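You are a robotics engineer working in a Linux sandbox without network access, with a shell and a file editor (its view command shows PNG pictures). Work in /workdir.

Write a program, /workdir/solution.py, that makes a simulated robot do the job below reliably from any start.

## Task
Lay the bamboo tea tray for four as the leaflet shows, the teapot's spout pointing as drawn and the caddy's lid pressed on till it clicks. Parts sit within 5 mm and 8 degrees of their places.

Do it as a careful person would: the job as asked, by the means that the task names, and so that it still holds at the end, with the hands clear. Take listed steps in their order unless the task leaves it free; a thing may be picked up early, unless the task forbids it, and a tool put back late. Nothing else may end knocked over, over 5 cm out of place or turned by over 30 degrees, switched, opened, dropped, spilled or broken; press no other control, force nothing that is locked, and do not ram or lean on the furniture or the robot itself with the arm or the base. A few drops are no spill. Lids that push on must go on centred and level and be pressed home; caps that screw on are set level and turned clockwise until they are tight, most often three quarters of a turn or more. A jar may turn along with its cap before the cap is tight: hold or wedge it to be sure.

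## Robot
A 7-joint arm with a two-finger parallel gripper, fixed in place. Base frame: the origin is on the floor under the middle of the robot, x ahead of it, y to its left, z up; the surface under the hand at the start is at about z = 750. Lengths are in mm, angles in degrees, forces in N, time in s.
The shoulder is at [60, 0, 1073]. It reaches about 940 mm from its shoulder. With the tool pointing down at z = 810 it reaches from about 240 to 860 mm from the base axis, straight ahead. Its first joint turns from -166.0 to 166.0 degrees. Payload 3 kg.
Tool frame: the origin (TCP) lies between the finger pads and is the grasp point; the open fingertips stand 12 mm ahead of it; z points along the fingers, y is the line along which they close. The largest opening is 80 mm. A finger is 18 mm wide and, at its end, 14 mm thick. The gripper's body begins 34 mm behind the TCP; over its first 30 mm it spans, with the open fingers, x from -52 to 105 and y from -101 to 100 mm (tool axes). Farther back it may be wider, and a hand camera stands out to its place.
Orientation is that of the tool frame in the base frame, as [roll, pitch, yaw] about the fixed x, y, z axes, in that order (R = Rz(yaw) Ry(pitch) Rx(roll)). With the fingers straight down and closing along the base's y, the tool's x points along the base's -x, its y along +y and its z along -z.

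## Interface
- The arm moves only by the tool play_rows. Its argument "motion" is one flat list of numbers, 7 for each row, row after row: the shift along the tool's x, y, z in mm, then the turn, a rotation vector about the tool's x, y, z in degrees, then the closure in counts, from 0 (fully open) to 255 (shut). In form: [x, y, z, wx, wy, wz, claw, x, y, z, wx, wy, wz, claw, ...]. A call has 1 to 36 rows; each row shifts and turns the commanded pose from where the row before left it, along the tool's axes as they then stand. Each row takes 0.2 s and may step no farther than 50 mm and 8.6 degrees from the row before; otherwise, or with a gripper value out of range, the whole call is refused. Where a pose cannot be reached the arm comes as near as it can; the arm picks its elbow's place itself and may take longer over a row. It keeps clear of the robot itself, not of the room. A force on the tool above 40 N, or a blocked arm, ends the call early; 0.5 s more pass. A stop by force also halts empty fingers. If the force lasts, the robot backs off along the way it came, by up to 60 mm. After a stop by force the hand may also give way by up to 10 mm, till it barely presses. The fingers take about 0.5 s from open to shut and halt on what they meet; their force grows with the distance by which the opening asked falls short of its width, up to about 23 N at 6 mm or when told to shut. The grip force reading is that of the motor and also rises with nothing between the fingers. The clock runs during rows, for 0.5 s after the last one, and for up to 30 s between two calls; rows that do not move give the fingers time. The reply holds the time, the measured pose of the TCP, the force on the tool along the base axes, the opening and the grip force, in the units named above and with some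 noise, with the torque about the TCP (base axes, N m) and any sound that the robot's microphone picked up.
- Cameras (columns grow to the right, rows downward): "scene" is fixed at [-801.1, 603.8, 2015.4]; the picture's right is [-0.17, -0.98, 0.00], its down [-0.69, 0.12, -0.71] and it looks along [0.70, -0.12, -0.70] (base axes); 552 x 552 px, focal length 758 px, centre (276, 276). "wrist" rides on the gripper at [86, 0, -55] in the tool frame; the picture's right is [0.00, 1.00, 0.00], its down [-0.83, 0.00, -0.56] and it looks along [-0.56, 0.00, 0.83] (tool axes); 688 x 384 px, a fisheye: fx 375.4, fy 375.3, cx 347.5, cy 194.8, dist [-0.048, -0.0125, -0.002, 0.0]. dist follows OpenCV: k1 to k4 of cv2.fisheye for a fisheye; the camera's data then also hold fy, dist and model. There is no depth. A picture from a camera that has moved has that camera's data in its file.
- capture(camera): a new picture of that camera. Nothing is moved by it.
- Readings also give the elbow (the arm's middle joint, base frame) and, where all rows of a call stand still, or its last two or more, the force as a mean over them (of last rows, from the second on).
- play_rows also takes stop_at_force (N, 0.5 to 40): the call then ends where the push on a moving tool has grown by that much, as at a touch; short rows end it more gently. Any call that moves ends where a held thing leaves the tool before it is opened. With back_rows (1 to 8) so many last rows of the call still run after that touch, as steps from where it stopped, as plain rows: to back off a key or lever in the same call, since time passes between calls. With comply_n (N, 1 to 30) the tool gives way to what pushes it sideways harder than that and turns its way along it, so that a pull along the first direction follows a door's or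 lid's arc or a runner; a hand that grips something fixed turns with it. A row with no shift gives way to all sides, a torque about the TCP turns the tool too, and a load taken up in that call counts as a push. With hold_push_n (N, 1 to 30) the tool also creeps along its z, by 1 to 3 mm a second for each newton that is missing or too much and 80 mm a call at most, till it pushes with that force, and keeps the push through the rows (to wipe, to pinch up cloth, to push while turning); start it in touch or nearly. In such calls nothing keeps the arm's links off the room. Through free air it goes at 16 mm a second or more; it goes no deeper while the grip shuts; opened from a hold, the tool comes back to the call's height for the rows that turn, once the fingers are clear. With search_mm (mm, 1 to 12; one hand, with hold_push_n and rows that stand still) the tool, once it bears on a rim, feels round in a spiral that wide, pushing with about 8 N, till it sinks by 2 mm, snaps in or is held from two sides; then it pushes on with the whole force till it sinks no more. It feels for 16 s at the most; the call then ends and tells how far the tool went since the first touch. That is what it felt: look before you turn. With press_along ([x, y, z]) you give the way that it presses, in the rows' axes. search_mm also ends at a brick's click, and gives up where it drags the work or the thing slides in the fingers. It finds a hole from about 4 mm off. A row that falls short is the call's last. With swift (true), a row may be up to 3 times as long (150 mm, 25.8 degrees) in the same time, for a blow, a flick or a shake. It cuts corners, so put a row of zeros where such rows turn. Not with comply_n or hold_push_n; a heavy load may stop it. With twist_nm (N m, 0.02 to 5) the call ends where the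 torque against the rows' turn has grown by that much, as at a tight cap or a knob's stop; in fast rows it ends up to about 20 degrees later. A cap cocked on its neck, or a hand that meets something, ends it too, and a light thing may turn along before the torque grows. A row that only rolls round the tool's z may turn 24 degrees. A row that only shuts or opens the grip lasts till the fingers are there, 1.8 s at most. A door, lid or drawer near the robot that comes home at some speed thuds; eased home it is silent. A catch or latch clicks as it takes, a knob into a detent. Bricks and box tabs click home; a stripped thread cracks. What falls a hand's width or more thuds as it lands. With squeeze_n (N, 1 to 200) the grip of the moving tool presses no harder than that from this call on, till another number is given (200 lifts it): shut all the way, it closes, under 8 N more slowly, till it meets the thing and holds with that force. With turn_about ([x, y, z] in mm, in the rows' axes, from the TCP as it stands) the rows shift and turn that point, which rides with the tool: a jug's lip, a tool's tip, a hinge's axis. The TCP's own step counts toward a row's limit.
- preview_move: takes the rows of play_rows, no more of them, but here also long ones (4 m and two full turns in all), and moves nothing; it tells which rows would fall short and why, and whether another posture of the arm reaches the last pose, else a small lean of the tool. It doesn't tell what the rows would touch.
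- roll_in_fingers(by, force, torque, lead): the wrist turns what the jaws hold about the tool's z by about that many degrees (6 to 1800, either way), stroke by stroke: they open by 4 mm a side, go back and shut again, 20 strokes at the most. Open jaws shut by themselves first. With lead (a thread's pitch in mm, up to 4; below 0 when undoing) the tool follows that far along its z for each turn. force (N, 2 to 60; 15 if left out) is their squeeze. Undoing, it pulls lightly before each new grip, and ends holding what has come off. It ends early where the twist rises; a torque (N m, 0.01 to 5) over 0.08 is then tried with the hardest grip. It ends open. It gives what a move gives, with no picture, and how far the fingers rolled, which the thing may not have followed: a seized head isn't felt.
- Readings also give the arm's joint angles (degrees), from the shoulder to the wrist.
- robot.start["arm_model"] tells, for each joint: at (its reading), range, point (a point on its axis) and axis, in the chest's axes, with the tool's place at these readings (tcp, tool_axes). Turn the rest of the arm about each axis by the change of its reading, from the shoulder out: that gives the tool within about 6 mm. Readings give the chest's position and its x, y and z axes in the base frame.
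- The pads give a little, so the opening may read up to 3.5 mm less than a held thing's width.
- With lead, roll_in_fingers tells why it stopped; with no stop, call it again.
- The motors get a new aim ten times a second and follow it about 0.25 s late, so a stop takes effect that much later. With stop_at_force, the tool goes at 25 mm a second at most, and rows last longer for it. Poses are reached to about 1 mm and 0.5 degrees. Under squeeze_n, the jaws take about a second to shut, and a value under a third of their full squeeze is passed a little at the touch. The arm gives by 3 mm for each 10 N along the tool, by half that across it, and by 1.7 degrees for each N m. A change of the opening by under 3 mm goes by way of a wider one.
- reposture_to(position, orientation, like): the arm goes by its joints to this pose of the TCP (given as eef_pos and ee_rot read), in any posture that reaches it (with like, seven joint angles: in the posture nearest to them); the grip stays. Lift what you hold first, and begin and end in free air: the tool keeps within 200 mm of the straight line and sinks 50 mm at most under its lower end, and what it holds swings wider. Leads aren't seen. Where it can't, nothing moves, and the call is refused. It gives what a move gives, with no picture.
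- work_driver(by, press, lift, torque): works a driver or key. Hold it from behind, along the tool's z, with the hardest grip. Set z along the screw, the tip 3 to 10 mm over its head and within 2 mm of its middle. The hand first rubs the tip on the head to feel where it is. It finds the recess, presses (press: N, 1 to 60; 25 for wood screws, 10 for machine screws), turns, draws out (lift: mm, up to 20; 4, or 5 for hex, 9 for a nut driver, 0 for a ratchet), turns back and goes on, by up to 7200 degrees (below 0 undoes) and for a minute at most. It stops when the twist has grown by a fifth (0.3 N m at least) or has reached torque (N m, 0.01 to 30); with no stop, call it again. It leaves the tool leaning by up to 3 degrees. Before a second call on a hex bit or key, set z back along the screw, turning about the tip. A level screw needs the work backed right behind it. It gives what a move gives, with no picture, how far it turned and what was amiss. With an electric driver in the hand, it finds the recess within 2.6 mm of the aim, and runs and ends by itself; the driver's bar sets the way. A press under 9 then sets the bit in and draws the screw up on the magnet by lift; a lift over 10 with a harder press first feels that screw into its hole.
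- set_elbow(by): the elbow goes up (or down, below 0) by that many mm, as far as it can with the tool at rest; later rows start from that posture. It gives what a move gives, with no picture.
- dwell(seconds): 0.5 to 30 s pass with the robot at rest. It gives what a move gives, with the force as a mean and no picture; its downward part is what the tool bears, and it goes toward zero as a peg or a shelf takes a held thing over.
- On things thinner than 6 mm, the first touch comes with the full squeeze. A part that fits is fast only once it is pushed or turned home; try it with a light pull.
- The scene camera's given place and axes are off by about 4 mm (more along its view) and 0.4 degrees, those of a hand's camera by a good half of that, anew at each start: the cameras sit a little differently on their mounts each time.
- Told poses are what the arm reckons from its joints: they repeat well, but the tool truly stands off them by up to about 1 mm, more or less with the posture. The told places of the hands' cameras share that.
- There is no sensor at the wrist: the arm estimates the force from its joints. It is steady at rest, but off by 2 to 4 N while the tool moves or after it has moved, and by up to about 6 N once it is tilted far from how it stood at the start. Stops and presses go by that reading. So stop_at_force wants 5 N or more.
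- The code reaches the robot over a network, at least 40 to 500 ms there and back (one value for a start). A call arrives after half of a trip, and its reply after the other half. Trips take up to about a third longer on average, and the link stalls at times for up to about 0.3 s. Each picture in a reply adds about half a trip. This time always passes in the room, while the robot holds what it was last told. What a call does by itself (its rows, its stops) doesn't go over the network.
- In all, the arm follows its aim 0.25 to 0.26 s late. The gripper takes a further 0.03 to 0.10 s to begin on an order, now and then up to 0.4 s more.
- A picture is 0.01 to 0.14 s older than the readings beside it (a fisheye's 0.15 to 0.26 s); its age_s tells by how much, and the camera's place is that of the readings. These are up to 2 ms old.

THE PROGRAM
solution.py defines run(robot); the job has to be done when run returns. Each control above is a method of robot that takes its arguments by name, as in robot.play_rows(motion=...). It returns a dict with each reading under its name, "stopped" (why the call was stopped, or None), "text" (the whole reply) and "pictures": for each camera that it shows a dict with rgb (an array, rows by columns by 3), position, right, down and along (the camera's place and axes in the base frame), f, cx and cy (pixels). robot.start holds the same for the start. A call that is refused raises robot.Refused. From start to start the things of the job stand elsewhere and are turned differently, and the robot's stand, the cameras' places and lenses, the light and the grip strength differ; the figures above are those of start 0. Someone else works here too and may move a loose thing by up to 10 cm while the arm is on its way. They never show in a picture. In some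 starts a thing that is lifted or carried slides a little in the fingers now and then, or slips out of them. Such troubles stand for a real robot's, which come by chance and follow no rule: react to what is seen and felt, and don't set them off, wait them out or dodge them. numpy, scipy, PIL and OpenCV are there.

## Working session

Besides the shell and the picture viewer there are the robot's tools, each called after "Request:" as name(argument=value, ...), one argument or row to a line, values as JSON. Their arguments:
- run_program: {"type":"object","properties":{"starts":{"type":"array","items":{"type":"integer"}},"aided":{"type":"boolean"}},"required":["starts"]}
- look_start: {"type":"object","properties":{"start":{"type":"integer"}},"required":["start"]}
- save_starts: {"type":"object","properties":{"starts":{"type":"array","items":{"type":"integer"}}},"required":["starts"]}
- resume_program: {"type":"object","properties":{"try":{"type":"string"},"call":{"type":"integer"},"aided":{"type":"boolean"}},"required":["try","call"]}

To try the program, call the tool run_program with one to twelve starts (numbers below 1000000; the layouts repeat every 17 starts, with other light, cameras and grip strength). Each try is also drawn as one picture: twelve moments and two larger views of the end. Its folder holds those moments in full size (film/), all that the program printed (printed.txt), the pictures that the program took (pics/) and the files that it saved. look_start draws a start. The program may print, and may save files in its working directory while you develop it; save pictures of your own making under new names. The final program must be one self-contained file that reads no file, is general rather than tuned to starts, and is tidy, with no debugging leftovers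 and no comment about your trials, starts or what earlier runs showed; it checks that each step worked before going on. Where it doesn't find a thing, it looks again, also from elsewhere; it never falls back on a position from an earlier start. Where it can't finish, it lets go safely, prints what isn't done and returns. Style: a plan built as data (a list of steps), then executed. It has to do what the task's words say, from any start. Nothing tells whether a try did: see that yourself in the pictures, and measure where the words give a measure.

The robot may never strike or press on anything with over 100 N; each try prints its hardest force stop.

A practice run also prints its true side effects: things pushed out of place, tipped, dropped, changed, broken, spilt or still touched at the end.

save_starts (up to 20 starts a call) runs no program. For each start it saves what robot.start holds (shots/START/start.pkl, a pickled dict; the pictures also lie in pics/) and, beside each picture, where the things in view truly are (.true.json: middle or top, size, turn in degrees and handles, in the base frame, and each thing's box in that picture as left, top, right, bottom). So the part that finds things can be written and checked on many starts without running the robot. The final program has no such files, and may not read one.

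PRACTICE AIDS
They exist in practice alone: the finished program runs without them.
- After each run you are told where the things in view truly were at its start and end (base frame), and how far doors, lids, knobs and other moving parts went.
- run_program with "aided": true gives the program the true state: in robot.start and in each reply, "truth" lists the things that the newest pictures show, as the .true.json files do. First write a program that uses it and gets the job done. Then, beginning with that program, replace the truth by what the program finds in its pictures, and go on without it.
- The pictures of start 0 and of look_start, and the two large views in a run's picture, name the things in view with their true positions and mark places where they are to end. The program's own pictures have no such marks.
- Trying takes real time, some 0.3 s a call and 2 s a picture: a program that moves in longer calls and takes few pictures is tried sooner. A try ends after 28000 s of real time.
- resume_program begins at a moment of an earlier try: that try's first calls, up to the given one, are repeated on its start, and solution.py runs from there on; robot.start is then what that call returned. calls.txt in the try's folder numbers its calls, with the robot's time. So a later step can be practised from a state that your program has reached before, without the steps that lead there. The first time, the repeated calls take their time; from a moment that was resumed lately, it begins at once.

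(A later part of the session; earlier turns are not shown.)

```bash
cd /workdir && cat src/d_arm.py src/e_room.py
```

```text
# ---------------------------------------------------------------- the arm

FULL_OPENING = 80.0
FINGERS_DOWN = pose(turn=(0, 180, 0))
UPPER_ARM, FOREARM, WRIST_OFFSET, HAND_LENGTH = 327.0, 393.0, 88.0, 207.0
MAX_ROWS = 36
TURN_PACE = 8.3  # degrees a row


def eased(rows):
    """Shares of a way that takes so many rows at full speed, with a soft start and end."""
    count = int(np.ceil(max(rows, 1)))
    speeds = np.convolve(np.ones(count), np.ones(min(count, 3)))
    return np.cumsum(speeds) / speeds.sum()


def hand_pose(position, heading, tilt=0.0):
    """Fingers down, the camera looking towards the heading; tilt leans the fingers that way too."""
    return pose(position, (0, 0, heading)) @ pose(turn=(0, -tilt, 0)) @ FINGERS_DOWN


def heading_of(tool):
    return bearing(tool[:3, 1]) - 90


def look_pose(target, heading, tilt, distance):
    """The hand pose that shows the target in the middle of what the fingers leave free of the picture."""
    tool = hand_pose((0, 0, 0), heading, tilt)
    return pose(target - apply(tool @ NOMINAL_MOUNT, distance * unit(np.array([0, -0.12, 1])))) @ tool


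class Arm:
    """Moves in poses of the base frame, and keeps the latest readings."""

    def __init__(self, robot):
        self.robot = robot
        self.shoulder = np.add(robot.start['chest position'], robot.start['arm_model']['point'][0])
        self.claw = 0.0
        self.heard_click = False
        self.fell_short = False  # of a pose, since the arm was last straightened
        self.stop = None  # why the latest call ended early
        self.rests = []
        self.note(robot.start)
        self.aim = self.tool

    def note(self, reply):
        self.reply = reply
        self.tool = pose(reply['eef_pos'], Rotation.from_euler('xyz', reply['ee_rot'], True).as_rotvec(True))
        self.opening = reply['opening']
        return self.listen(reply)

    def listen(self, reply):
        self.heard_click |= bool(re.search('heard:.*(snap|click)', reply['text']))
        return reply

    @property
    def position(self):
        return self.tool[:3, 3]

    def outward(self, point):
        return bearing(point[:2] - self.shoulder[:2])

    def high_pose(self, heading, tilt=0.0):
        """An easy pose well over everything on the table."""
        return hand_pose(apply(pose(self.shoulder, (0, 0, heading)), (430, 0, 10)), heading, tilt)

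    def wrist(self, tool):
        """The way from the shoulder to the wrist at this pose, along the tool's axis and across it."""
        x, y, z = apply(inverse(tool), self.shoulder)
        return -z - HAND_LENGTH, np.hypot(x, y) - WRIST_OFFSET

    def stretch(self, tool):
        return float(np.hypot(*self.wrist(tool)))

    def bend(self, tool):
        """How far the wrist bends the hand inward from the line between elbow and wrist."""
        cosine = (FOREARM ** 2 + self.stretch(tool) ** 2 - UPPER_ARM ** 2) / (2 * FOREARM * self.stretch(tool))
        return bearing(self.wrist(tool)) - np.degrees(np.arccos(min(cosine, 1)))

    def twist(self, tool):
        """How far the last joint turns the hand from looking outward."""
        return wrap(heading_of(tool) - self.outward(tool[:3, 3]), -135)

    def reaches(self, tool, spare=0.0):
        return (235 + 4 * spare < self.stretch(tool) < 716 - 2 * spare and self.bend(tool) > spare - 14
                and spare - 112 < self.twist(tool) < 202 - spare)

    def strain(self, tool):
        """0 for an easy pose, growing with the twist and as the elbow or the wrist comes straight."""
        return abs(self.twist(tool)) / 60 + max(self.stretch(tool) - 700, 0) / 2 + max(15 - self.bend(tool), 0) / 5

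    def turning(self, start, goal):
        """The degrees by which the hand turns, the way its joint allows, and its orientation at any share of them."""
        a, b = start[:3, 3], goal[:3, 3]
        swing = self.twist(goal) - self.twist(start) + wrap(self.outward(b) - self.outward(a))
        lean = turn_of(inverse(pose(turn=(0, 0, swing)) @ start) @ goal)
        return (abs(swing) + np.linalg.norm(lean),
                lambda share: pose(turn=(0, 0, share * swing)) @ pose(-a) @ start @ pose(turn=share * lean))

    def path(self, start, goal, pace):
        """Poses, a row apart, along a straight line."""
        a, b = start[:3, 3], goal[:3, 3]
        degrees, orientation = self.turning(start, goal)
        return [pose(a + share * (b - a)) @ orientation(share)
                for share in eased(max(np.linalg.norm(b - a) / pace, degrees / TURN_PACE))]

    def play(self, poses, **options):
        """Go through the poses. False if the call was stopped."""
        line, rows = [self.aim, *poses], []
        for start, goal in zip(line, poses):
            shift = inverse(start) @ goal
            rows += [*shift[:3, 3], *turn_of(shift), self.claw]
        reply = self.note(self.robot.play_rows(motion=[float(value) for value in rows], **options))
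        self.stop = reply['stopped'] or ('out of reach' if 'out of reach' in reply['text'] else None)
        self.fell_short |= self.stop == 'out of reach'
        if not self.stop:
            self.aim = poses[-1]
        elif "on the row's line" in reply['text']:
            passed = [tool for start, goal in zip(line, poses) for tool in self.path(start, goal, 0.2)]
            self.aim = min(passed, key=lambda tool: np.linalg.norm(tool[:3, 3] - self.position))
        else:
            self.aim, self.rests = self.tool, []
        return not self.stop

    def follow(self, poses, rest=False, **options):
        """Go through any number of poses, a row apart; `rest` is for a halt in free air. False if stopped."""
        poses = poses + poses[-1:] * rest
        arrived = all(self.play(poses[k:k + MAX_ROWS], **options) for k in range(0, len(poses), MAX_ROWS))
        if arrived and rest:
            self.reckon()
        return arrived

    def move(self, goal, pace=45.0, **options):
        """Go straight to the goal, at so many millimetres a row. False if stopped."""
        return self.follow(self.path(self.aim, goal, pace), **options)

    def reckon(self):
        """Rows are relative, so errors would add up: lay the aims of the latest halts over the poses measured there."""
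        marks = np.vstack([np.zeros(3), 100 * np.eye(3)])
        latest = apply(self.aim, marks), apply(self.tool, marks)
        self.rests = self.rests[-11:] * bool(abs(np.subtract(*latest)).max() < 2) + [latest]
        aimed, measured = (np.vstack(rows) for rows in zip(*self.rests))
        turn = Rotation.align_vectors(measured - measured.mean(0), aimed - aimed.mean(0))[0]
        fix = pose(measured.mean(0), turn.as_rotvec(True)) @ pose(-aimed.mean(0))
        self.aim = fix @ self.aim
        self.rests = [(apply(fix, aimed), measured) for aimed, measured in self.rests]

    def set_opening(self, opening):
        """The fingers go to this opening with the next move."""
        self.claw = float(np.clip(255 * (1 - opening / FULL_OPENING), 0, 255))

    def fingers(self, opening):
        self.set_opening(opening)
        self.play([self.aim] * 2)

    @property
    def contorted(self):
        _, _, upper_arm_roll, _, forearm_roll, _, _ = self.reply['joint angles']
        return abs(upper_arm_roll) > 50 or abs(forearm_roll) > 100 or self.fell_short

    def straighten(self, goal):
        """Go to a high pose by the joints, with the elbow over the line from shoulder to hand."""
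        like = [self.outward(goal[:3, 3]), -15, 0, 135, 0, 60, 0]
        angles = Rotation.from_matrix(goal[:3, :3]).as_euler('xyz', True)
        self.fell_short = False
        self.note(self.robot.reposture_to(position=goal[:3, 3].tolist(), orientation=angles.tolist(), like=like))
        self.aim, self.rests = self.tool, []


# ---------------------------------------------------------------- keeping clear

PAD_CENTRE = 6.0  # ahead of the TCP
FINGER_TIP = 12.0
PALM = -31.0
FRONT_EDGE = -200.0  # the tray's y up to which the table surely reaches


def hand_points(opening):
    """Points on those sides of the fingers and of the rest of the hand that could meet something."""
    gap = opening / 2
    fingers = [(x, side * (gap + y), z) for side in (-1, 1) for x in (-9, 0, 9)
               for y, z in ((0, 12), (7, 12), (14, 12), (15, -6), (21, -14), (27, -22))]
    body = [(x, y, z) for y in np.linspace(-101, 101, 21)
            for x, z in ((-22, -35), (0, -35), (22, -35), (-31, -62), (31, -62), (-32, -100), (32, -100))]
    body += product((-52, -38), (-30, -15, 0, 15, 30), (-38, -70))
    body += product((70, 84, 98, 110), (-18, 0, 18), (-40, -80))
    body += [58 * spoke + UP * z for spoke in spokes(12) for z in (-115, -170, -230, -290)]
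    return np.array(fingers, float), np.array(body, float)


def gap_to_block(aside, above):
    """Distance from an upright block, given the distances from its side and its top; below 0 inside."""
    return np.hypot(np.maximum(aside, 0), np.maximum(above, 0)) + np.minimum(np.maximum(aside, above), 0)


def pillars(part):
    """(middle, radius, height of the top) of upright cylinders that together cover a part."""
    if lean_of(part.pose) > 3:
        return [(part.middle, np.linalg.norm((part.skin - part.middle)[:, :2], axis=1).max(), part.skin[:, 2].max())]
    line, _, radii = tube_lines(part.kind, 8.0)
    return ([(part.middle, r, part.foot[2] + z) for r, z in part.kind.tiers]
            + [(at, r, at[2] + r) for at, r in zip(apply(part.pose, line), radii)])


@dataclass
class Room:
    """What is known of the things on the table."""
    tray: np.ndarray
    leaflet: np.ndarray
    mats: list
    loose: list
    laid: dict = field(default_factory=dict)

    def parts(self, but=None):
        return [part for part in (*self.loose, *self.laid.values()) if part is not but]

    def missing(self):
        """The kinds of the parts whose whereabouts are not known, one entry for each part."""
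        wanted = Counter(step.kind for step in STEP_OF.values())
        return list((wanted - Counter(part.kind for part in self.parts())).elements())

    def move_tray(self, tray):
        for part in self.laid.values():
            part.pose = tray @ inverse(self.tray) @ part.pose
        self.tray = tray

    def floor_at(self, points):
        """Height of the tray's top, a mat or the table, whichever lies under the points."""
        on_mat = np.any([outside(mat, MAT_HALF, points) < 0 for mat in self.mats], 0)
        return np.where(outside(self.tray, TRAY_HALF, points) < 0, self.tray[2, 3], TABLE_Z + MAT_HEIGHT * on_mat)

    def blocks(self, points, but=None, tray=True):
        """For the mats' rims, the tray and the parts near the points: how far aside these lie, and the top's height."""
        for mat in self.mats:
            yield abs(outside(mat, MAT_HALF, points) + 4) - 5, mat[2, 3]
        if tray:
            yield outside(self.tray, TRAY_HALF, points), self.tray[2, 3]
        for part in self.parts(but):
            if np.linalg.norm(points[..., :2] - part.middle[:2], axis=-1).min() < 130:
                for middle, radius, top in pillars(part):
                    yield np.linalg.norm(points[..., :2] - middle[:2], axis=-1) - radius, top

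    def relief(self, points, margin=0.0):
        """The height of the highest thing within the margin of each point, the leaflet apart."""
        return np.max([self.floor_at(points)] + [top * (aside < margin) for aside, top in self.blocks(points)], 0)

    def skyline(self, points, margin=0.0):
        """The same with the leaflet."""
        x, _, z = np.moveaxis(apply(inverse(self.leaflet), points * (1, 1, 0) + UP * TABLE_Z), -1, 0)
        slope = np.radians(LEAFLET_SLOPE)
        sheet = np.clip((margin + 4 - z) / np.cos(slope), 0, LEAFLET_LENGTH * np.sin(slope))
        return np.maximum(self.relief(points, margin), TABLE_Z + sheet * (abs(x) < LEAFLET_HALF_WIDTH + margin + 4))

    def clearance(self, points, but=None, tray=True):
        """The least distance of the points from the leaflet and the blocks. Heights are known best, and count double."""
        x, y, z = apply(inverse(self.leaflet), points).T
        gaps = [gap_to_block(aside, 2 * (points[:, 2] - top)) for aside, top in self.blocks(points, but, tray)]
        return float(np.min(gaps + [gap_to_block(np.maximum(abs(x) - LEAFLET_HALF_WIDTH, y - LEAFLET_LENGTH), z) - 4]))

    def hand_clearance(self, tool, width, opening, part=None):
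        """The clearance of a hand whose fingers go between the width of a part and this opening."""
        fingers, body = (apply(tool, points) for points in hand_points(opening))
        fingers = np.vstack([fingers, apply(tool, hand_points(width)[0])])
        on_tray = outside(self.tray, TRAY_HALF, tool[:3, 3]) < 0
        return min(self.clearance(fingers, part, tray=not on_tray), self.clearance(body, part),
                   2 * (body[:, 2] - self.floor_at(body)).min())

    def place_of(self, step):
        """The pose that the step's part is to have; the tray's x is that of the teapot with its spout to the left."""
        if step.onto in RECESSES:
            x, y, _ = RECESSES[step.onto]
            return self.tray @ pose((x, y, -RECESS_DEPTH))
        base, lowest = self.laid[step.onto], step
        while lowest.onto not in RECESSES:
            lowest = STEP_OF[lowest.onto]
        inward = (self.place_of(lowest)[:3, 3] - base.foot) * (1, 1, 0)
        inward = unit(inward) * min(np.linalg.norm(inward), step.slack)
        return pose(base.foot + inward + UP * step.rise, (0, 0, bearing(self.tray[:3, 0])))

    def sits(self, part, step, within):
        """Whether the part is within so many millimetres, and half as many degrees again, of the step's place."""
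        off = inverse(self.place_of(step)) @ part.pose
        turn = abs(bearing(off[:3, 0])) if part.kind.tubes else 0
        return max(np.hypot(*off[:2, 3]), off[2, 3], -off[2, 3] / 2, max(turn, lean_of(off)) / 1.5) < within

    def bears(self, part):
        """Whether a part could lie like this: not in the air, not sunk into the floor and not within another."""
        skin = part.skin
        sunk = skin[:, 2] < self.floor_at(skin) - RECESS_DEPTH - 2.5
        return (sunk.mean() < 0.06 and (skin[:, 2] - self.relief(skin, 4)).min() < 5
                and all(np.linalg.norm(part.middle - other.middle) > 12 for other in self.parts()))

    def resting_places(self, kind, centre, half):
        """Batches of points in a rectangle that could lie under a part's middle, level with its lowest point."""
        for corner in ground_grid(0, half, 60).reshape(-1, 3):
            flat = ground_grid(centre * (1, 1, 0) + self.tray[:3, :3] @ corner, (34, 34), 2).reshape(-1, 3)
            heights = np.arange(TABLE_Z, TABLE_Z + 140, 3)[:, None]
            possible = (heights > self.floor_at(flat) - 5) & (heights < self.relief(flat, kind.radius / 2) + 3)
            points = flat + heights[..., None] * UP
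            yield from (points[k:k + 10][possible[k:k + 10]] for k in range(0, len(heights), 10)
                        if possible[k:k + 10].any())


# ---------------------------------------------------------------- choosing a way

WAY_MARGIN = 16.0
WAY_HEADROOM = 12.0


def hand_and_load(opening, held):
    return np.vstack(hand_points(FULL_OPENING) if held is None else (*hand_points(opening), held.skin))


def headroom(tool, held):
    """How high to pass over things: low, yet so that a part that slips leaves the fingers and is not dragged along."""
    if held is None:
        return WAY_HEADROOM
    within_fingers = held.moved(tool).skin[:, 2].max() - apply(tool, UP * FINGER_TIP)[2]
    return max(within_fingers + 2, WAY_HEADROOM) + WAY_HEADROOM * bool(held.kind.grip_r)


def smoothest_track(arm, room, kind, start, goal):
    """Corners of a track that keeps a carried part over even ground, and off other parts as far as may be."""
    cell = 10.0
    grid = ground_grid((start + goal) / 2, abs(goal - start)[:2] / 2 + 100, cell)
    x, y, _ = np.moveaxis(ground_grid(0, (60, 60), cell), -1, 0)
    ground, round_it = room.skyline(grid), np.hypot(x, y) < kind.radius + 14
    uneven = maximum_filter(ground, footprint=round_it) + maximum_filter(-ground, footprint=round_it)
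    reach = np.linalg.norm((grid - arm.shoulder)[..., :2], axis=-1)
    astray = np.maximum(abs(reach - 490) - 190, FRONT_EDGE + kind.radius - apply(inverse(room.tray), grid)[..., 1])
    risk = 1 + (uneven / 12) ** 2 + np.maximum(astray, 0) / 5

    nodes = np.vstack([start, goal, grid[::3, ::3].reshape(-1, 3)])[:, :2]
    lengths = np.linalg.norm(nodes[:, None] - nodes, axis=-1)
    a, b = np.nonzero(lengths < 240)
    samples = nodes[a] + np.linspace(0, 1, 24)[:, None, None] * (nodes[b] - nodes[a])
    columns, rows = np.moveaxis(np.rint((samples - grid[0, 0, :2]) / cell).astype(int), -1, 0)
    costs = np.zeros_like(lengths)
    costs[a, b] = lengths[a, b] * risk[rows, columns].mean(0) + 25
    onward, track = dijkstra(costs, indices=1, return_predecessors=True)[1], [0]
    while track[-1] != 1:
        track.append(onward[track[-1]])
    return nodes[track]


def way_along(arm, room, held, goal, corners, haste):
    """Poses, a row apart, that bring the hand to the goal along a track, as low as it keeps clear of everything.

    The hand has turned when 1 / haste of the track is behind it. An empty hand stays over the tallest part.
    """
    points = hand_and_load(arm.opening, held)
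    centre, pace = (np.zeros(3), 45) if held is None else (held.middle, 26)
    degrees, orientation = arm.turning(arm.aim, goal)
    lengths = np.cumsum([0, *np.linalg.norm(np.diff(corners, axis=0), axis=1) + 1e-6])

    def tool_at(share, height=0.0):
        x, y = (np.interp(share * lengths[-1], lengths, column) for column in corners.T)
        tool = pose((x, y, 0)) @ orientation(min(haste * share, 1)) @ pose(-centre)
        return raised(tool, height - tool[2, 3])

    shares = np.linspace(0, 1, haste * int(max(lengths[-1] / 8 / haste, degrees / 5) + 1) + 1)
    swept = np.array([apply(tool_at(share), points) for share in shares])
    ground = room.skyline(swept, WAY_MARGIN)
    if held is None:
        ground = np.maximum(ground, room.floor_at(swept) + PITCHER.height)
    needed = (ground - swept[..., 2]).max(1) + headroom(arm.aim, held)
    direct = arm.aim[2, 3] + shares * (goal[2, 3] - arm.aim[2, 3])
    needed = np.maximum(needed, direct * ((shares % 1 == 0) | (held is None)))
    steps = np.arange(len(shares))
    heights = (needed - 7 * abs(steps[:, None] - steps)).max(1)

    rows = np.maximum(np.hypot(np.diff(shares) * lengths[-1], np.diff(heights)) / pace,
                      np.diff(np.minimum(haste * shares, 1)) * degrees / TURN_PACE)
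    rows = np.cumsum([0, *rows + 1e-6])
    level = [tool_at(np.interp(row, rows, shares), np.interp(row, rows, heights)) for row in rows[-1] * eased(rows[-1])]
    return arm.path(arm.aim, tool_at(0, heights[0]), pace) + level + arm.path(level[-1], goal, pace)


def choose_way(arm, room, held, goal):
    """The way to the goal: straight for an empty hand, low and over even ground for a part, as china is carried."""
    start, end = (apply(tool, np.zeros(3) if held is None else held.middle) for tool in (arm.aim, goal))
    tracks = [np.array([start, end]), np.array([start, arm.high_pose(arm.outward((start + end) / 2))[:3, 3], end])]
    ways = [way_along(arm, room, held, goal, track[:, :2], 1) for track in tracks]
    if held is not None:
        track = smoothest_track(arm, room, held.kind, start, end)
        ways[:0] = sorted((way_along(arm, room, held, goal, track, haste) for haste in (1, 2, 4)),
                          key=lambda way: np.mean([tool[2, 3] for tool in way]))
    return min(ways, key=lambda way: sum(not arm.reaches(tool) for tool in way))


# ---------------------------------------------------------------- choosing a grip


@dataclass
class Grip:
    hand: np.ndarray  # the tool's pose in the part's frame
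    width: float

    @property
    def spread(self):
        """The opening with which the fingers come to the part."""
        return min(self.width + 12, FULL_OPENING)

    @property
    def slack(self):
        """The opening with which they leave it."""
        return min(self.width + 8, FULL_OPENING)


def upright_grips(part):
    """(cost, hand pose) of the ways to hold a part that stands on its foot."""
    kind = part.kind
    for turn, tilt, side in product(np.arange(0, 360, 7.5), (10, *range(0, -50, -5)), (1, -1) if kind.grip_r else (1,)):
        dip = PAD_CENTRE * np.cos(np.radians(tilt)) + 9 * np.sin(np.radians(abs(tilt)))
        pads = apply(hand_pose((0, 0, 0), turn), (0, side * kind.grip_r, FINGER_TIP - kind.grip_z - dip))
        tool = part.pose @ hand_pose(pads, turn, tilt) @ pose(turn=(side * kind.grip_roll, 0, 0))
        yield abs(tilt) / 2.5 + 30 * abs(tool[2, 1]), tool @ pose(-UP * PAD_CENTRE)


def fallen_grips(part, width):
    """The same for one that has fallen over; what costs most is the lean with which it would have to be let go."""
    axis = part.pose[:3, 2]
    for turn, tilt, waist in product(range(0, 360, 15), range(-65, 50, 5), part.kind.waists):
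        pads = apply(part.pose, UP * waist)
        tool = hand_pose(pads, bearing(axis) + turn, tilt) @ pose(-UP * PAD_CENTRE)
        askew = turn_between(tool[:3, 1], tool[:3, 1] - (tool[:3, 1] @ axis) * axis)
        if np.linalg.norm(askew) < 10:
            tool = turned_about(pads, askew, tool)
            lean = lean_of(stance(part.moved(inverse(tool)), width))
            yield lean / 1.5 + abs(tilt) / 20 + np.linalg.norm(askew) / 3, tool


def stance(held, width):
    """The most upright pose, resting on z = 0, in which the hand can set a part down without meeting the floor."""
    fingers, body = (apply(inverse(held.pose), points) for points in hand_points(width + 8))
    leans = np.array(sorted(np.arange(-180, 180, 2.5), key=abs))[:, None] * inverse(held.pose)[:3, 1]
    ups = Rotation.from_rotvec(leans, degrees=True).as_matrix()[:, 2]
    skin, fingers, body = ((points @ ups.T).min(0) for points in (held.kind.skin, fingers, body))
    best = np.argmax((fingers > skin + 1) & (body > skin + 3)) if held.kind.waists else 0
    return pose(-UP * skin[best], leans[best])


def choose_release(arm, room, held, grip, place, spare=0.0, yaws=None):
    """(merit, hand pose) of the best way to set a part down on a place, held as it is. The pose may be None."""
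    options = []
    for yaw in yaws or ([0] if held.kind.tubes else range(0, 360, 10)):
        tool = turned_about(apply(place, UP * held.kind.height / 2), UP * yaw, place) @ inverse(held.pose)
        if arm.reaches(tool, spare):
            gap = room.hand_clearance(tool, grip.width, grip.slack)
            options.append((min(gap, 4) * 3 + min(gap, 14) - 1.5 * arm.strain(tool), tool))
    return max(options, key=lambda option: option[0], default=(-np.inf, None))


def choose_parking(arm, room, held, grip):
    """The hand pose, or None, that sets the held part down on a free spot of the table, as upright as may be."""
    spots = apply(room.tray, ground_grid(np.array([0, FRONT_EDGE + 160, 0]), (400, 120), 20).reshape(-1, 3))
    free = np.min([aside for aside, _ in room.blocks(spots)], 0) - held.kind.radius
    merits = np.minimum(free, 20) + np.minimum(free, 60) / 4 - np.linalg.norm(spots - arm.position, axis=1) / 40
    standing, options = stance(held, grip.width), []
    standing = pose(-apply(standing, UP * held.kind.height / 2) * (1, 1, 0)) @ standing
    for _ in range(12):
        spot = spots[merits.argmax()]
        place = pose((*spot[:2], room.floor_at(spot))) @ standing
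        merit, tool = choose_release(arm, room, held, grip, place, 12, range(0, 360, 20))
        options.append((merit + merits.max() - 20 * (not arm.reaches(hand_pose(spot, arm.outward(spot)), 15)), tool))
        merits[np.linalg.norm(spots - spot, axis=1) < 50] = -np.inf
    return max(options, key=lambda option: option[0])[1]


def choose_grip(arm, room, part, place, shunned):
    """The reachable grip that keeps best clear of other things and lets the part be set on the place, if one is given.

    Hand poses like the shunned ones come last. None if there is no grip.
    """
    kind = part.kind
    width = 2 * kind.radius + 1 if part.fallen else kind.width
    options = []
    for cost, tool in fallen_grips(part, width) if part.fallen else upright_grips(part):
        tips = apply(tool, hand_points(width + 6)[0])[:, 2].min() - room.floor_at(part.middle)
        off_spout = np.degrees(np.arcsin(min(abs(tool[:3, 1] @ part.pose[:3, 0]), 1))) if kind.tubes else 0
        cost += off_spout / 10 + arm.strain(tool)
        cost += 20 * (part.fallen and not arm.reaches(tool, 10))
        cost += 15 * sum(apart(tool[:3, 3], other[:3, 3]) < 15 and abs(tool[:3, 1] @ other[:3, 1]) > 0.9
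                         and tool[:3, 2] @ other[:3, 2] > 0.95 for other in shunned)
        for lift in {0} if kind.grip_r else {max(least - tips, 0) for least in (2, 9)}:
            lifted = raised(tool, lift)
            if off_spout <= 45 and arm.reaches(lifted, 1) and apply(inverse(lifted), part.skin)[:, 2].min() > PALM:
                options.append((cost + lift, lifted))
    best, vacated = (-np.inf, None), replace(room, loose=[other for other in room.loose if other is not part])
    for cost, tool in sorted(options, key=lambda option: option[0]):
        if 27 - cost < best[0]:
            break
        grip = Grip(inverse(part.pose) @ tool, width)
        gap = room.hand_clearance(tool, width, grip.spread, part)
        merit = min(gap, 0) * 10 + min(gap, 3) * 5 + min(gap, 12) - cost
        if merit > best[0] and gap > -6 and (
                place is None or choose_release(arm, vacated, part.moved(inverse(tool)), grip, place, 5)[0] > 0):
            best = (merit, grip)
    return best[1]
```

```bash
cd /workdir && cat src/f_job.py | head -260
```

```text
# ---------------------------------------------------------------- the job

CALIBRATION_LOOKS = ((0, -15, 340), (-85, 0, 220), (0, 8, 210), (85, 0, 220))  # turn, tilt, distance
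SURVEY_SPOTS = ((-300, 110), (-470, -30), (-290, -140), (0, -170), (290, -130), (470, -20), (330, 150))
SURVEY_HALF = (660, 340)
LOOK_HEIGHT = 120.0
SEATED = 2.2  # a part that lands higher than this over its place stands on an edge
SEATING_ROUNDS = (np.zeros((1, 3)), np.vstack([np.zeros(3), 0.9 * spokes(3), -1.6 * spokes(5), np.zeros(3)]))
DISH_DIP = 4.5  # degrees by which the dish goes in far edge first, so that the outer finger clears the tray
WITHIN = 2.6  # of its place, for a part to count as laid
LAID_SEEN = 0.2  # least support of a part that is where it is expected
STRAY_SEEN = 0.36  # least merit, from close by, of a part that is where it was not expected
UNSHIFTED = 0.49  # least support of a held part that lies as it was taken
ATTEMPTS = 6
ROUNDS = 3


class Setback(Exception):
    """Something did not go as it should."""


class Stuck(Setback):
    """A setback that trying again at once would not mend."""


class Job:
    def __init__(self, robot):
        self.robot = robot
        self.arm = Arm(robot)
        self.mount = NOMINAL_MOUNT
        self.room = None
        self.held = None  # a Part, with its pose in the tool frame
        self.grip = None
        self.shut_on = None  # the opening at which the fingers met it
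        self.failed_grips = []  # hand poses
        self.pressed = set()  # the parts that have been pressed home since they were laid

    # ---- moving

    def follow(self, poses, **options):
        if not self.arm.follow(poses, **options):
            raise Setback(f'the arm was stopped on its way ({self.arm.stop})')

    def go(self, goal, pace=45.0, **options):
        self.follow(self.arm.path(self.arm.aim, goal, pace), **options)

    def travel(self, goal):
        self.follow(choose_way(self.arm, self.room, self.held, goal), rest=True)

    def holding(self):
        return self.held is not None and self.arm.opening > self.grip.width / 3

    def lower(self, goal, pace, force):
        """Go down slowly, to the goal or till something is met. Gives the height that is left."""
        self.arm.move(goal, pace, stop_at_force=force)
        if self.held is not None and not self.holding():
            raise Setback(f'the {self.held.kind.name} slipped out')
        return self.arm.position[2] - goal[2, 3]

    def cleared(self, tool, margin):
        """The pose, raised as far as the open hand needs to keep this margin."""
        points = apply(tool, hand_and_load(FULL_OPENING, None))
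        return raised(tool, max((self.room.skyline(points, margin) + margin - points[:, 2]).max(), 0))

    def withdraw(self):
        """Take the empty hand up and away, however little at a time the joints allow, and straighten the arm."""
        arm = self.arm
        goal = self.cleared(arm.high_pose(arm.outward(arm.position)), WAY_MARGIN)
        arm.follow(choose_way(arm, self.room, None, goal), rest=True)
        for _ in range(40):
            if arm.position[2] < goal[2, 3] - 20:
                arm.move(raised(arm.aim, goal[2, 3] - arm.position[2]), 20)
        if arm.contorted:
            arm.straighten(goal)

    # ---- looking

    def look(self):
        picture = self.arm.listen(self.robot.capture(camera='wrist'))['pictures']['wrist']
        return View(picture, self.arm.tool, self.arm.opening, self.mount)

    def look_from(self, tool):
        self.arm.set_opening(FULL_OPENING)
        if self.arm.contorted:
            self.withdraw()
        self.travel(self.cleared(tool, WAY_MARGIN))
        return self.look()

    def overview_pose(self, target, distance=330.0):
        """A reachable pose that looks at the target as nearly from above as may be."""
        outward = unit((target - self.arm.shoulder) * (1, 1, 0))
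        target = target + outward * max(330 - apart(target, self.arm.shoulder), 0)
        for shortfall, tilt in product(range(0, 400, 50), range(-20, 25, 5)):
            tool = look_pose(target - shortfall * outward, bearing(outward), tilt, distance)
            if self.arm.stretch(tool) < 670:
                break
        return tool

    def views_round(self, target, distance):
        """Pictures of the target from three sides, as far as the arm reaches them."""
        arm, views = self.arm, []
        for turns in ((-100, -70, -40), (20, 0), (140, 110, 80, 50)):
            tools = (self.cleared(look_pose(target, arm.outward(target) + turn, tilt, distance), WAY_MARGIN)
                     for tilts in ((0, -15, 15), (-35, 30)) for turn, tilt in product(turns, tilts))
            tool = next((tool for tool in tools if arm.reaches(tool, 10)), None)
            views += [] if tool is None else [self.look_from(tool)]
        return views

    def locate_tray(self, load=()):
        arm = self.arm
        tray, first = find_tray(self.look(), load), arm.outward(arm.position)
        for swing in (0, -35, -70, -35, 35, 70, 105):
            if tray is None:
                self.go(arm.high_pose(np.clip(first + swing, -120, 120), -12), rest=True)
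                tray = find_tray(self.look(), load)
        if tray is None:
            raise Setback('the tray was not found')
        return tray

    def survey(self):
        """Find the tray, calibrate the camera on it, then find everything round it."""
        arm = self.arm
        tray, views = self.locate_tray(), []
        middle = apply(tray, (0, -25, 0))
        for turn, tilt, distance in CALIBRATION_LOOKS:
            self.go(look_pose(middle, arm.outward(middle) + turn, tilt, distance), rest=True)
            views.append(self.look())
        self.go(self.overview_pose(middle))
        tray, mount, support = calibrate(views, fit_tray(views[:1], tray).pose, NOMINAL_MOUNT)
        if support < TRAY_SEEN:
            raise Setback('the pictures of the tray do not agree')
        self.mount = mount
        for x, y in SURVEY_SPOTS:
            self.go(self.overview_pose(apply(tray, (x, y, -20))), rest=True)
            views.append(self.look())
        area = tray @ pose((0, 20, MAT_HEIGHT / 2 - TRAY_HEIGHT))
        self.room = Room(tray, find_leaflet(views, tray), find_mats(views, area, SURVEY_HALF),
                         find_parts([step.kind for step in STEP_OF.values()], views, area, SURVEY_HALF, tray))
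        for part in self.room.loose:
            part.pose = raised(part.pose, self.room.floor_at(part.foot) - part.foot[2])

    def refit(self, part, views, span):
        """Measure a loose part anew. False if it is no longer there."""
        found = fit_part(part, views, self.room.parts(part), span)
        if found.merit > PART_SEEN:
            part.pose = found.pose
        return found.merit > PART_SEEN

    def follow_tray(self, view):
        """Bring the tray's pose up to date. False if it is nowhere near where it was."""
        others = self.room.parts() + ([self.held.moved(view.tool)] if self.held else [])
        tray, support, _ = fit_tray([view], self.room.tray, others)
        if support > TRAY_SEEN:
            self.room.move_tray(tray)
        return support > TRAY_SEEN

    # ---- searching

    def examine(self, guess):
        """The part that close views show about where the guess is, or None."""
        room = self.room
        views = self.views_round(guess.middle, 190)
        rests = (*guess.middle[:2], guess.skin[:, 2].min()) + trial_grid((14, 2), (14, 2), (12, 2))[:, :3]
        rests = rests[rests[:, 2] > room.floor_at(rests) - RECESS_DEPTH - 2]
        fits = likeliest([guess, *find_stray(guess.kind, views, [rests] * bool(len(rests)), room)[:2]], views, room)
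        twins = [part.turned(axis) for part in fits[:1] for axis in (-part.pose[:3, 2], UP)]
        fits = likeliest(fits + likeliest(twins, views, room), views, room)
        if not fits or fits[0].merit < STRAY_SEEN:
            return None
        part = fits[0].turned(UP) if lean_of(fits[0].pose) < 3.5 else fits[0]
        sink = room.floor_at(part.middle) - part.skin[:, 2].min()
        return part.moved(pose(UP * sink * (abs(sink) < 2)))

    def take_stock(self, views, centre, half):
        """Bring up to date what is known of the loose parts in a rectangle round the centre."""
        room = self.room
        for part in list(room.loose):
            if outside(pose(centre, turn_of(room.tray)), half, part.foot) < 0 and best_views(views, part.middle):
                if not self.refit(part, views, 5):
                    room.loose.remove(part)
        for kind in room.missing():
            steps = [step for step in STEP_OF.values() if step.kind is kind and self.due(step)]
            guesses = find_stray(kind, views, room.resting_places(kind, centre, half), room)[:6]
            guesses = likeliest(guesses + [Part(kind, room.place_of(step)) for step in steps], views, room)
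            guesses = [guess for k, guess in enumerate(guesses) if not any(map(guess.overlaps, guesses[:k]))]
            room.loose += islice(filter(None, map(self.examine, guesses[:3])), 1)

    def search_round(self, point):
        centre = np.array([*point[:2], TABLE_Z + 20])
        self.take_stock(self.views_round(centre, 310), centre, (150, 150))

    def search_everywhere(self):
        tray = self.room.tray
        views = [self.look_from(self.overview_pose(apply(tray, (x, y, -20)))) for x, y in SURVEY_SPOTS]
        self.take_stock(views + self.views_round(tray[:3, 3], 310), tray[:3, 3], SURVEY_HALF)

    # ---- taking a part

    def take(self, part, place=None):
        """Pick the part up, in a way that lets it be set on the place."""
        arm, room, kind = self.arm, self.room, part.kind
        part.tries += 1
        grip = choose_grip(arm, room, part, place, self.failed_grips)
        if grip is None:
            room.loose.remove(part)  # so that it is looked for afresh
            raise Stuck(f'the {kind.name} cannot be got at')
        behind = self.cleared(part.pose @ grip.hand @ pose(-UP * LOOK_HEIGHT), WAY_MARGIN)
        far = self.look_from(behind if arm.reaches(behind) else self.overview_pose(part.middle, 220))
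        if not self.refit(part, [far], 6):
            raise Setback(f'the {kind.name} is not where it was')
        over = part.skin[:, 2].max() - apply(part.pose @ grip.hand, hand_points(grip.spread)[0])[:, 2].min()
        self.go(self.cleared(raised(part.pose @ grip.hand, over + 22), 4), 25, rest=True)
        near = self.look()
        if not (self.refit(part, [near], 2) and self.refit(part, [far, near], 1)):
            raise Setback(f'the {kind.name} has just been moved')
        goal = part.pose @ grip.hand
        self.failed_grips.append(goal)
        arm.fingers(grip.spread)
        self.go(raised(goal, over + 5), 10, rest=True)
        if self.lower(goal, 3, 8) > 2.5:
            raise Setback(f'the fingers met something at the {kind.name}')
        arm.fingers(0)
        if not grip.width - 7 < arm.opening < grip.width + 1.2:
            raise Setback(f'the fingers shut on {arm.opening:.0f} mm, not on the {kind.name} alone')
        self.failed_grips.pop()
        self.held, self.grip, self.shut_on = part.moved(inverse(arm.tool)), grip, arm.opening
        self.held.pose[1, 3] = inverse(grip.hand)[1, 3]
        room.loose.remove(part)
        self.go(raised(arm.aim, 45 if kind.grip_r else 12), 5)
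        if kind.grip_r:
            self.see_held(self.look())

    def see_held(self, view):
        """Measure how the part lies in the fingers, where it may have slid, swung or rolled. False if it is unclear."""
        held, kind = self.held, self.held.kind
        if not self.holding():
            raise Setback(f'the {kind.name} slipped out')
        pads = view.tool @ pose(UP * (FINGER_TIP if kind.grip_r else PAD_CENTRE))

        def fit(swing, slide, roll):
            spread = (slide / 3, 0.5, slide / 3, 0.5 + roll / 4, slide / 2, 2 if roll or kind.tubes else 0.3)
            trials = trial_grid((slide, slide / 8), (1, 1), (slide, slide / 8), (roll, 1.5), (4, 2))
            guess = raised(turned_about(pads[:3, 3], swing * pads[:3, 1], view.tool @ held.pose), 1 - slide / 2)
            found = fit_pose([view], partial(part_outline, kind), guess, spread, trials, pivot=pads)
            return found._replace(support=found.support - slide / 80 - roll / 250)

        sag = 15 if kind.grip_r else 0
        fits = [fit(0, 2, sag), fit(0, 2, 15)]
        if sag or fits[0].support < UNSHIFTED or abs(self.arm.opening - self.shut_on) > 1:
            fits += [fit(swing, 9, sag) for swing in range(-24, 25, 8)]
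        found, held.merit, _ = max(fits, key=lambda fit: evidence(fit.count, fit.support))
        if held.merit > PART_SEEN:
            held.pose = inverse(view.tool) @ found
        return held.merit > PART_SEEN

    # ---- setting it down

    def release_pose(self, place):
```

```bash
cd /workdir && cat src/f_job.py | tail -n +261; cat dev/mk.sh; cat tmp/s13.py; cat tmp/s10.py
```

```text
        """The hand pose, near its present heading, that stands the held part on the place."""
        held, kind = self.held.pose, self.held.kind
        if not kind.tubes:
            place = pose(place[:3, 3], (0, 0, bearing((self.arm.aim @ held)[:3, 0])))
        goal = place @ inverse(held)
        if kind.grip_r:
            away = unit((place[:3, 3] - goal[:3, 3]) * (1, 1, 0))
            goal = turned_about(place[:3, 3] + away * kind.profile[1][0], DISH_DIP * np.cross(UP, away), goal)
        return goal

    def hover_pose(self, goal, height):
        """The pose over the goal with the held part's lowest point at this height."""
        return raised(goal, height - self.held.moved(goal).skin[:, 2].min())

    def seat(self, place, brim, tries):
        """Lower the held part past the brim on to its place, at each of the tries till it sinks home.

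        Gives the height over its place at which it stands.
        """
        goal, proud = self.release_pose(place), None
        beyond = 0.5 if self.held.kind.grip_r else 6
        self.go(self.hover_pose(goal, brim + 5), 5, rest=True, stop_at_force=14)
        if brim > place[2, 3] + 15:
            self.lower(raised(goal, 8), 2, 8)
        for aside in tries:
            aimed = pose(aside) @ goal
            if proud is not None:
                self.go(raised(aimed, proud + 2.5), 2)
            proud = self.lower(raised(aimed, -beyond), 1, 6) - beyond
            if proud < SEATED:
                break
        return proud

    def let_go(self):
        """Open the fingers without leaning on anything, and draw them up clear of the part."""
        arm, part = self.arm, self.held.moved(self.arm.tool)
        tips = apply(arm.tool, hand_points(self.grip.slack)[0])[:, 2].min()
        arm.move(raised(arm.aim, max(arm.position[2] - arm.aim[2, 3], 0) + max(1 + self.room.floor_at(part.middle) - tips, 0)))
        arm.fingers(self.grip.slack)
        self.held = None
        way = part.skin[:, 2].max() - tips + 8
        self.go(arm.aim @ pose(-UP * way) if part.kind.grip_r else raised(arm.aim, way), 6)
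        self.go(raised(arm.aim, 20))
        return part

    def set_down(self, step):
        arm, room = self.arm, self.room
        depth = RECESS_DEPTH if step.onto in RECESSES else room.laid[step.onto].kind.height - step.rise
        for tries in SEATING_ROUNDS:
            place = room.place_of(step)
            goal = choose_release(arm, room, self.held, self.grip, place)[1]
            if goal is None:
                raise Setback(f'the {step.kind.name} cannot be brought to its place as it is held')
            self.travel(self.hover_pose(goal, place[2, 3] + depth + 20))
            view = self.look()
            if not self.see_held(view):
                raise Setback(f'the {step.kind.name} has shifted in the fingers')
            if not self.follow_tray(view):
                raise Setback('the tray is not where it was')
            place = room.place_of(step)
            proud = self.seat(place, place[2, 3] + depth, tries)
            if proud < SEATED:
                break
        if not -4.5 < proud < 5.5:
            raise Setback(f'the {step.kind.name} came to rest {proud:.0f} mm over its place')
        self.let_go()

    def park(self):
        """Set the held part down on a free spot of the table, as upright as may be, and see how it stands."""
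        for first in (True, False):
            goal = choose_parking(self.arm, self.room, self.held, self.grip)
            if goal is None:
                raise Setback(f'there is no room to set the {self.held.kind.name} down')
            self.travel(raised(goal, 30))
            if first:
                self.see_held(self.look())
        self.lower(raised(goal, -6), 1.5, 6)
        part = self.examine(self.let_go())
        self.room.loose += [part] if part else []

    # ---- the steps

    def done(self, step):
        return step.part in self.room.laid and (step.action == 'lay' or step.part in self.pressed)

    def due(self, step):
        """Whether the step is not done, but all that has to come before it is."""
        before = [other for other in PLAN[:PLAN.index(step)] if other.number < step.number or other.part == step.part]
        return not self.done(step) and all(map(self.done, before))

    def fetch(self, step):
        """The step's part, once it stands on its foot and nothing lies on it or on its place."""
        room = self.room
        for _ in range(6):
            for search in (partial(self.search_round, self.arm.position), self.search_everywhere):
                if step.kind in room.missing():
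                    search()
            target = Part(step.kind, room.place_of(step))
            parts = [part for part in room.loose if part.kind is step.kind]
            if not parts:
                raise Stuck(f'the {step.kind.name} was not found')
            part = min(parts, key=lambda part: apart(part.foot, target.foot) + 1000 * part.fallen + 600 * part.tries)
            in_the_way = [other for other in room.loose if other is not part and (
                other.overlaps(target) or other.overlaps(part) and other.middle[2] > part.middle[2])]
            if room.sits(part, step, 2) or not (in_the_way or part.fallen):
                return part
            self.take(max(in_the_way, key=lambda other: other.middle[2], default=part))
            self.park()
        raise Stuck(f'the {step.kind.name} could not be stood up')

    def confirm(self, step):
        """Look at the step's place, from the side of the spout if there is one. Enter its part as laid if it is."""
        room = self.room
        place = room.place_of(step)
        heading = bearing(place[:3, 1]) if step.kind.tubes else self.arm.outward(place[:3, 3])
        view = self.look_from(hand_pose(place[:3, 3] + UP * (step.kind.height + LOOK_HEIGHT), heading))
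        return self.follow_tray(view) and self.enter(step, [view])

    def enter(self, step, views):
        room = self.room
        part = fit_part(Part(step.kind, room.place_of(step)), views, room.parts(), 8, trust=0.08)
        if part.support > LAID_SEEN and room.sits(part, step, WITHIN):
            room.laid[step.part] = part
        return step.part in room.laid

    def lay(self, step):
        """Bring the step's part to its place, and see that it sits there."""
        self.pressed.discard(step.part)
        part = self.fetch(step)
        if self.room.sits(part, step, 2):
            self.room.loose.remove(part)
        else:
            self.take(part, self.room.place_of(step))
            self.set_down(step)
        if not self.confirm(step):
            raise Setback(f'the {step.kind.name} does not sit on its place')

    def press(self, step):
        """Press the lid home with the fingertips, harder if need be, till it clicks."""
        arm, room = self.arm, self.room
        middle = room.place_of(step)[:3, 3] + UP * (step.kind.height + FINGER_TIP)
        top = hand_pose(middle, bearing(room.tray[:3, 1]))
        arm.fingers(16)
        self.travel(raised(top, 8))
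        self.lower(raised(top, -17), 1, 18)
        if not arm.heard_click:
            self.lower(raised(arm.aim, -12), 1, 14)
        self.go(raised(top, 10), 4)
        if not arm.heard_click:
            del room.laid[step.part]
            raise Setback(f'the {step.kind.name} did not click')
        self.pressed.add(step.part)

    def inspect(self):
        """Look the tray over, and strike from the laid parts those that no longer sit on their places."""
        room = self.room
        views = [self.look_from(self.overview_pose(apply(room.tray, (x, -10, 20)), 250)) for x in (80, -80)]
        if not all(map(self.follow_tray, views)):
            room.move_tray(self.locate_tray([part.moved(inverse(room.tray)) for part in room.laid.values()]))
        for step in reversed(STEP_OF.values()):
            if step.part in room.laid and not any(STEP_OF[part].onto == step.part for part in room.laid):
                del room.laid[step.part]
                if not (self.enter(step, views) or self.confirm(step)):
                    print(f'The {step.part} is no longer on its place.')

    # ---- setbacks

    def free_hand(self):
        """Let go where the hand is: lower what it holds till that rests on something, open, and rise."""
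        arm = self.arm
        if self.holding():
            arm.move(self.hover_pose(arm.aim, TABLE_Z - 5), 2, stop_at_force=6)
        self.held = None
        arm.fingers(arm.opening + 10)
        self.go(raised(arm.aim, np.clip(1000 - arm.aim[2, 3], 0, 60)), 10)

    def recover(self):
        """Empty the hand after a setback, and see how things stand."""
        point = self.arm.position
        if self.holding():
            self.park()
        else:
            self.free_hand()
        if self.room is not None:
            if outside(self.room.tray, TRAY_HALF, point) < 100:
                self.inspect()
            self.search_round(point)

    def attempt(self, action, *arguments):
        """Do something, and give the setback that it met, if any."""
        try:
            action(*arguments)
        except (Setback, self.robot.Refused, ValueError) as setback:
            print(f'Setback: {setback}.')
            return setback
        return None

    def persist(self, action, *arguments, wanted=lambda: True):
        """Try something till it works, recovering from each setback."""
        for _ in range(ATTEMPTS):
            setback = self.attempt(action, *arguments) if wanted() else None
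            if setback is None or isinstance(setback, Stuck):
                return
            if self.attempt(self.recover) and self.attempt(self.recover):
                self.attempt(self.free_hand)

    def work(self):
        """Do the plan's steps in their order, and again those that do not hold. Gives the steps that are not done."""
        self.persist(self.survey)
        if self.room is None:
            return PLAN
        for _ in range(ROUNDS):
            for step in PLAN:
                self.persist(getattr(self, step.action), step, wanted=partial(self.due, step))
            self.persist(self.inspect)
            if all(map(self.done, PLAN)):
                break
        self.attempt(self.withdraw)
        return [step for step in PLAN if not self.done(step)]


def run(robot):
    undone = Job(robot).work()
    for step in undone:
        print(f'Not done: {step.action} the {step.part}.')
    if not undone:
        print('The tray is laid for four.')
#!/bin/bash
# mk.sh [share tumble seed spared]
cd /workdir
if [ -z "$1" ]; then cat src/*.py dev/tail.py > solution.py; else (cat src/*.py dev/tail.py; echo "SHARE, TUMBLE, SEED, SPARED = $1, $2, ${3:-0}, '${4:-}'.split(',')"; cat dev/drop.py) > solution.py; fi
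python3 -m py_compile solution.py
exec(open('/workdir/dev/v.py').read())
run='runs/015_start43';view,fits,looks=load(run)
print({(tuple(t['centre']),t['tilt']) for l in looks[-40:] for t in l['truth'] if t['name']=='infuser'})
R=[r for r in pickle.load(open(run+'/rooms.pkl','rb')) if r[0]=='stock'];c=np.array([383,354,779.]);T=[]
for r in R[2:5:2]:
    room=mkroom(r[2]);V=[view(r[1]+k) for k in range(r[3])];print(r[1],r[3],r[4],len(best_views(V,c)))
    fs=[fit_freely(Part(INFUSER,pose(c)@a@pose(-UP*23)),V,room.parts()) for A in ATTITUDES for a in A]
    p=max(fs,key=lambda p:p.evidence);print(PP(p),room.bears(p),colour_of(p,best_views(V,c)))
    T+=[tile(v,INFUSER,p.pose,220) for v in best_views(V,c,3)]
    print([PP(p) for p in find_stray(INFUSER,V,room.resting_places(INFUSER,c,(30,30)),room)[:3]])
sheet(T,6)
exec(open('/workdir/dev/v.py').read())
src=open('src/c_find.py').read()
cases=[]
for run in sorted(glob.glob('runs/01[2-9]_start*')):
    view,fits,looks=load(run);R=pickle.load(open(run+'/rooms.pkl','rb'))
    for i,r in enumerate(R):
        if r[0]!='stock' or r[3]>3: continue
        room=mkroom(r[2])
        for kind in room.missing():
            later=[q for q in R[i+1:] if q[0]=='grip' and kind not in mkroom(q[2]).missing()]
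            if not later: continue
            new=[p for p in mkroom(later[0][2]).parts() if p.kind is kind and not any(apart(p.middle,o.middle)<8 and o.kind is kind for o in room.parts())]
            if new and apart(new[0].middle,r[4])<200: cases.append((run[5:],r,room,new[0],[view(r[1]+k) for k in range(r[3])]))
print(len(cases))
for name,subs in eval(sys.argv[1]).items():
    s=src[src.index('def find_stray'):src.index('def likeliest')].replace('return likeliest(rough, views, room)','return rough').replace('len(rough) < 20','len(rough) < 40')
    for a,b in subs: assert a in s;s=s.replace(a,b)
    exec(s);out=[]
    for run,r,room,true,V in cases:
        rough=find_stray(true.kind,V,room.resting_places(true.kind,r[4],r[5]),room)
        k=next((k for k,p in enumerate(rough) if np.linalg.norm(p.middle-true.middle)<10 and abs(p.pose[:3,2]@true.pose[:3,2])>0.9),-1)
        out.append(f'{true.kind.name[:3]}{k}')
    print(name,*out,flush=True)
```

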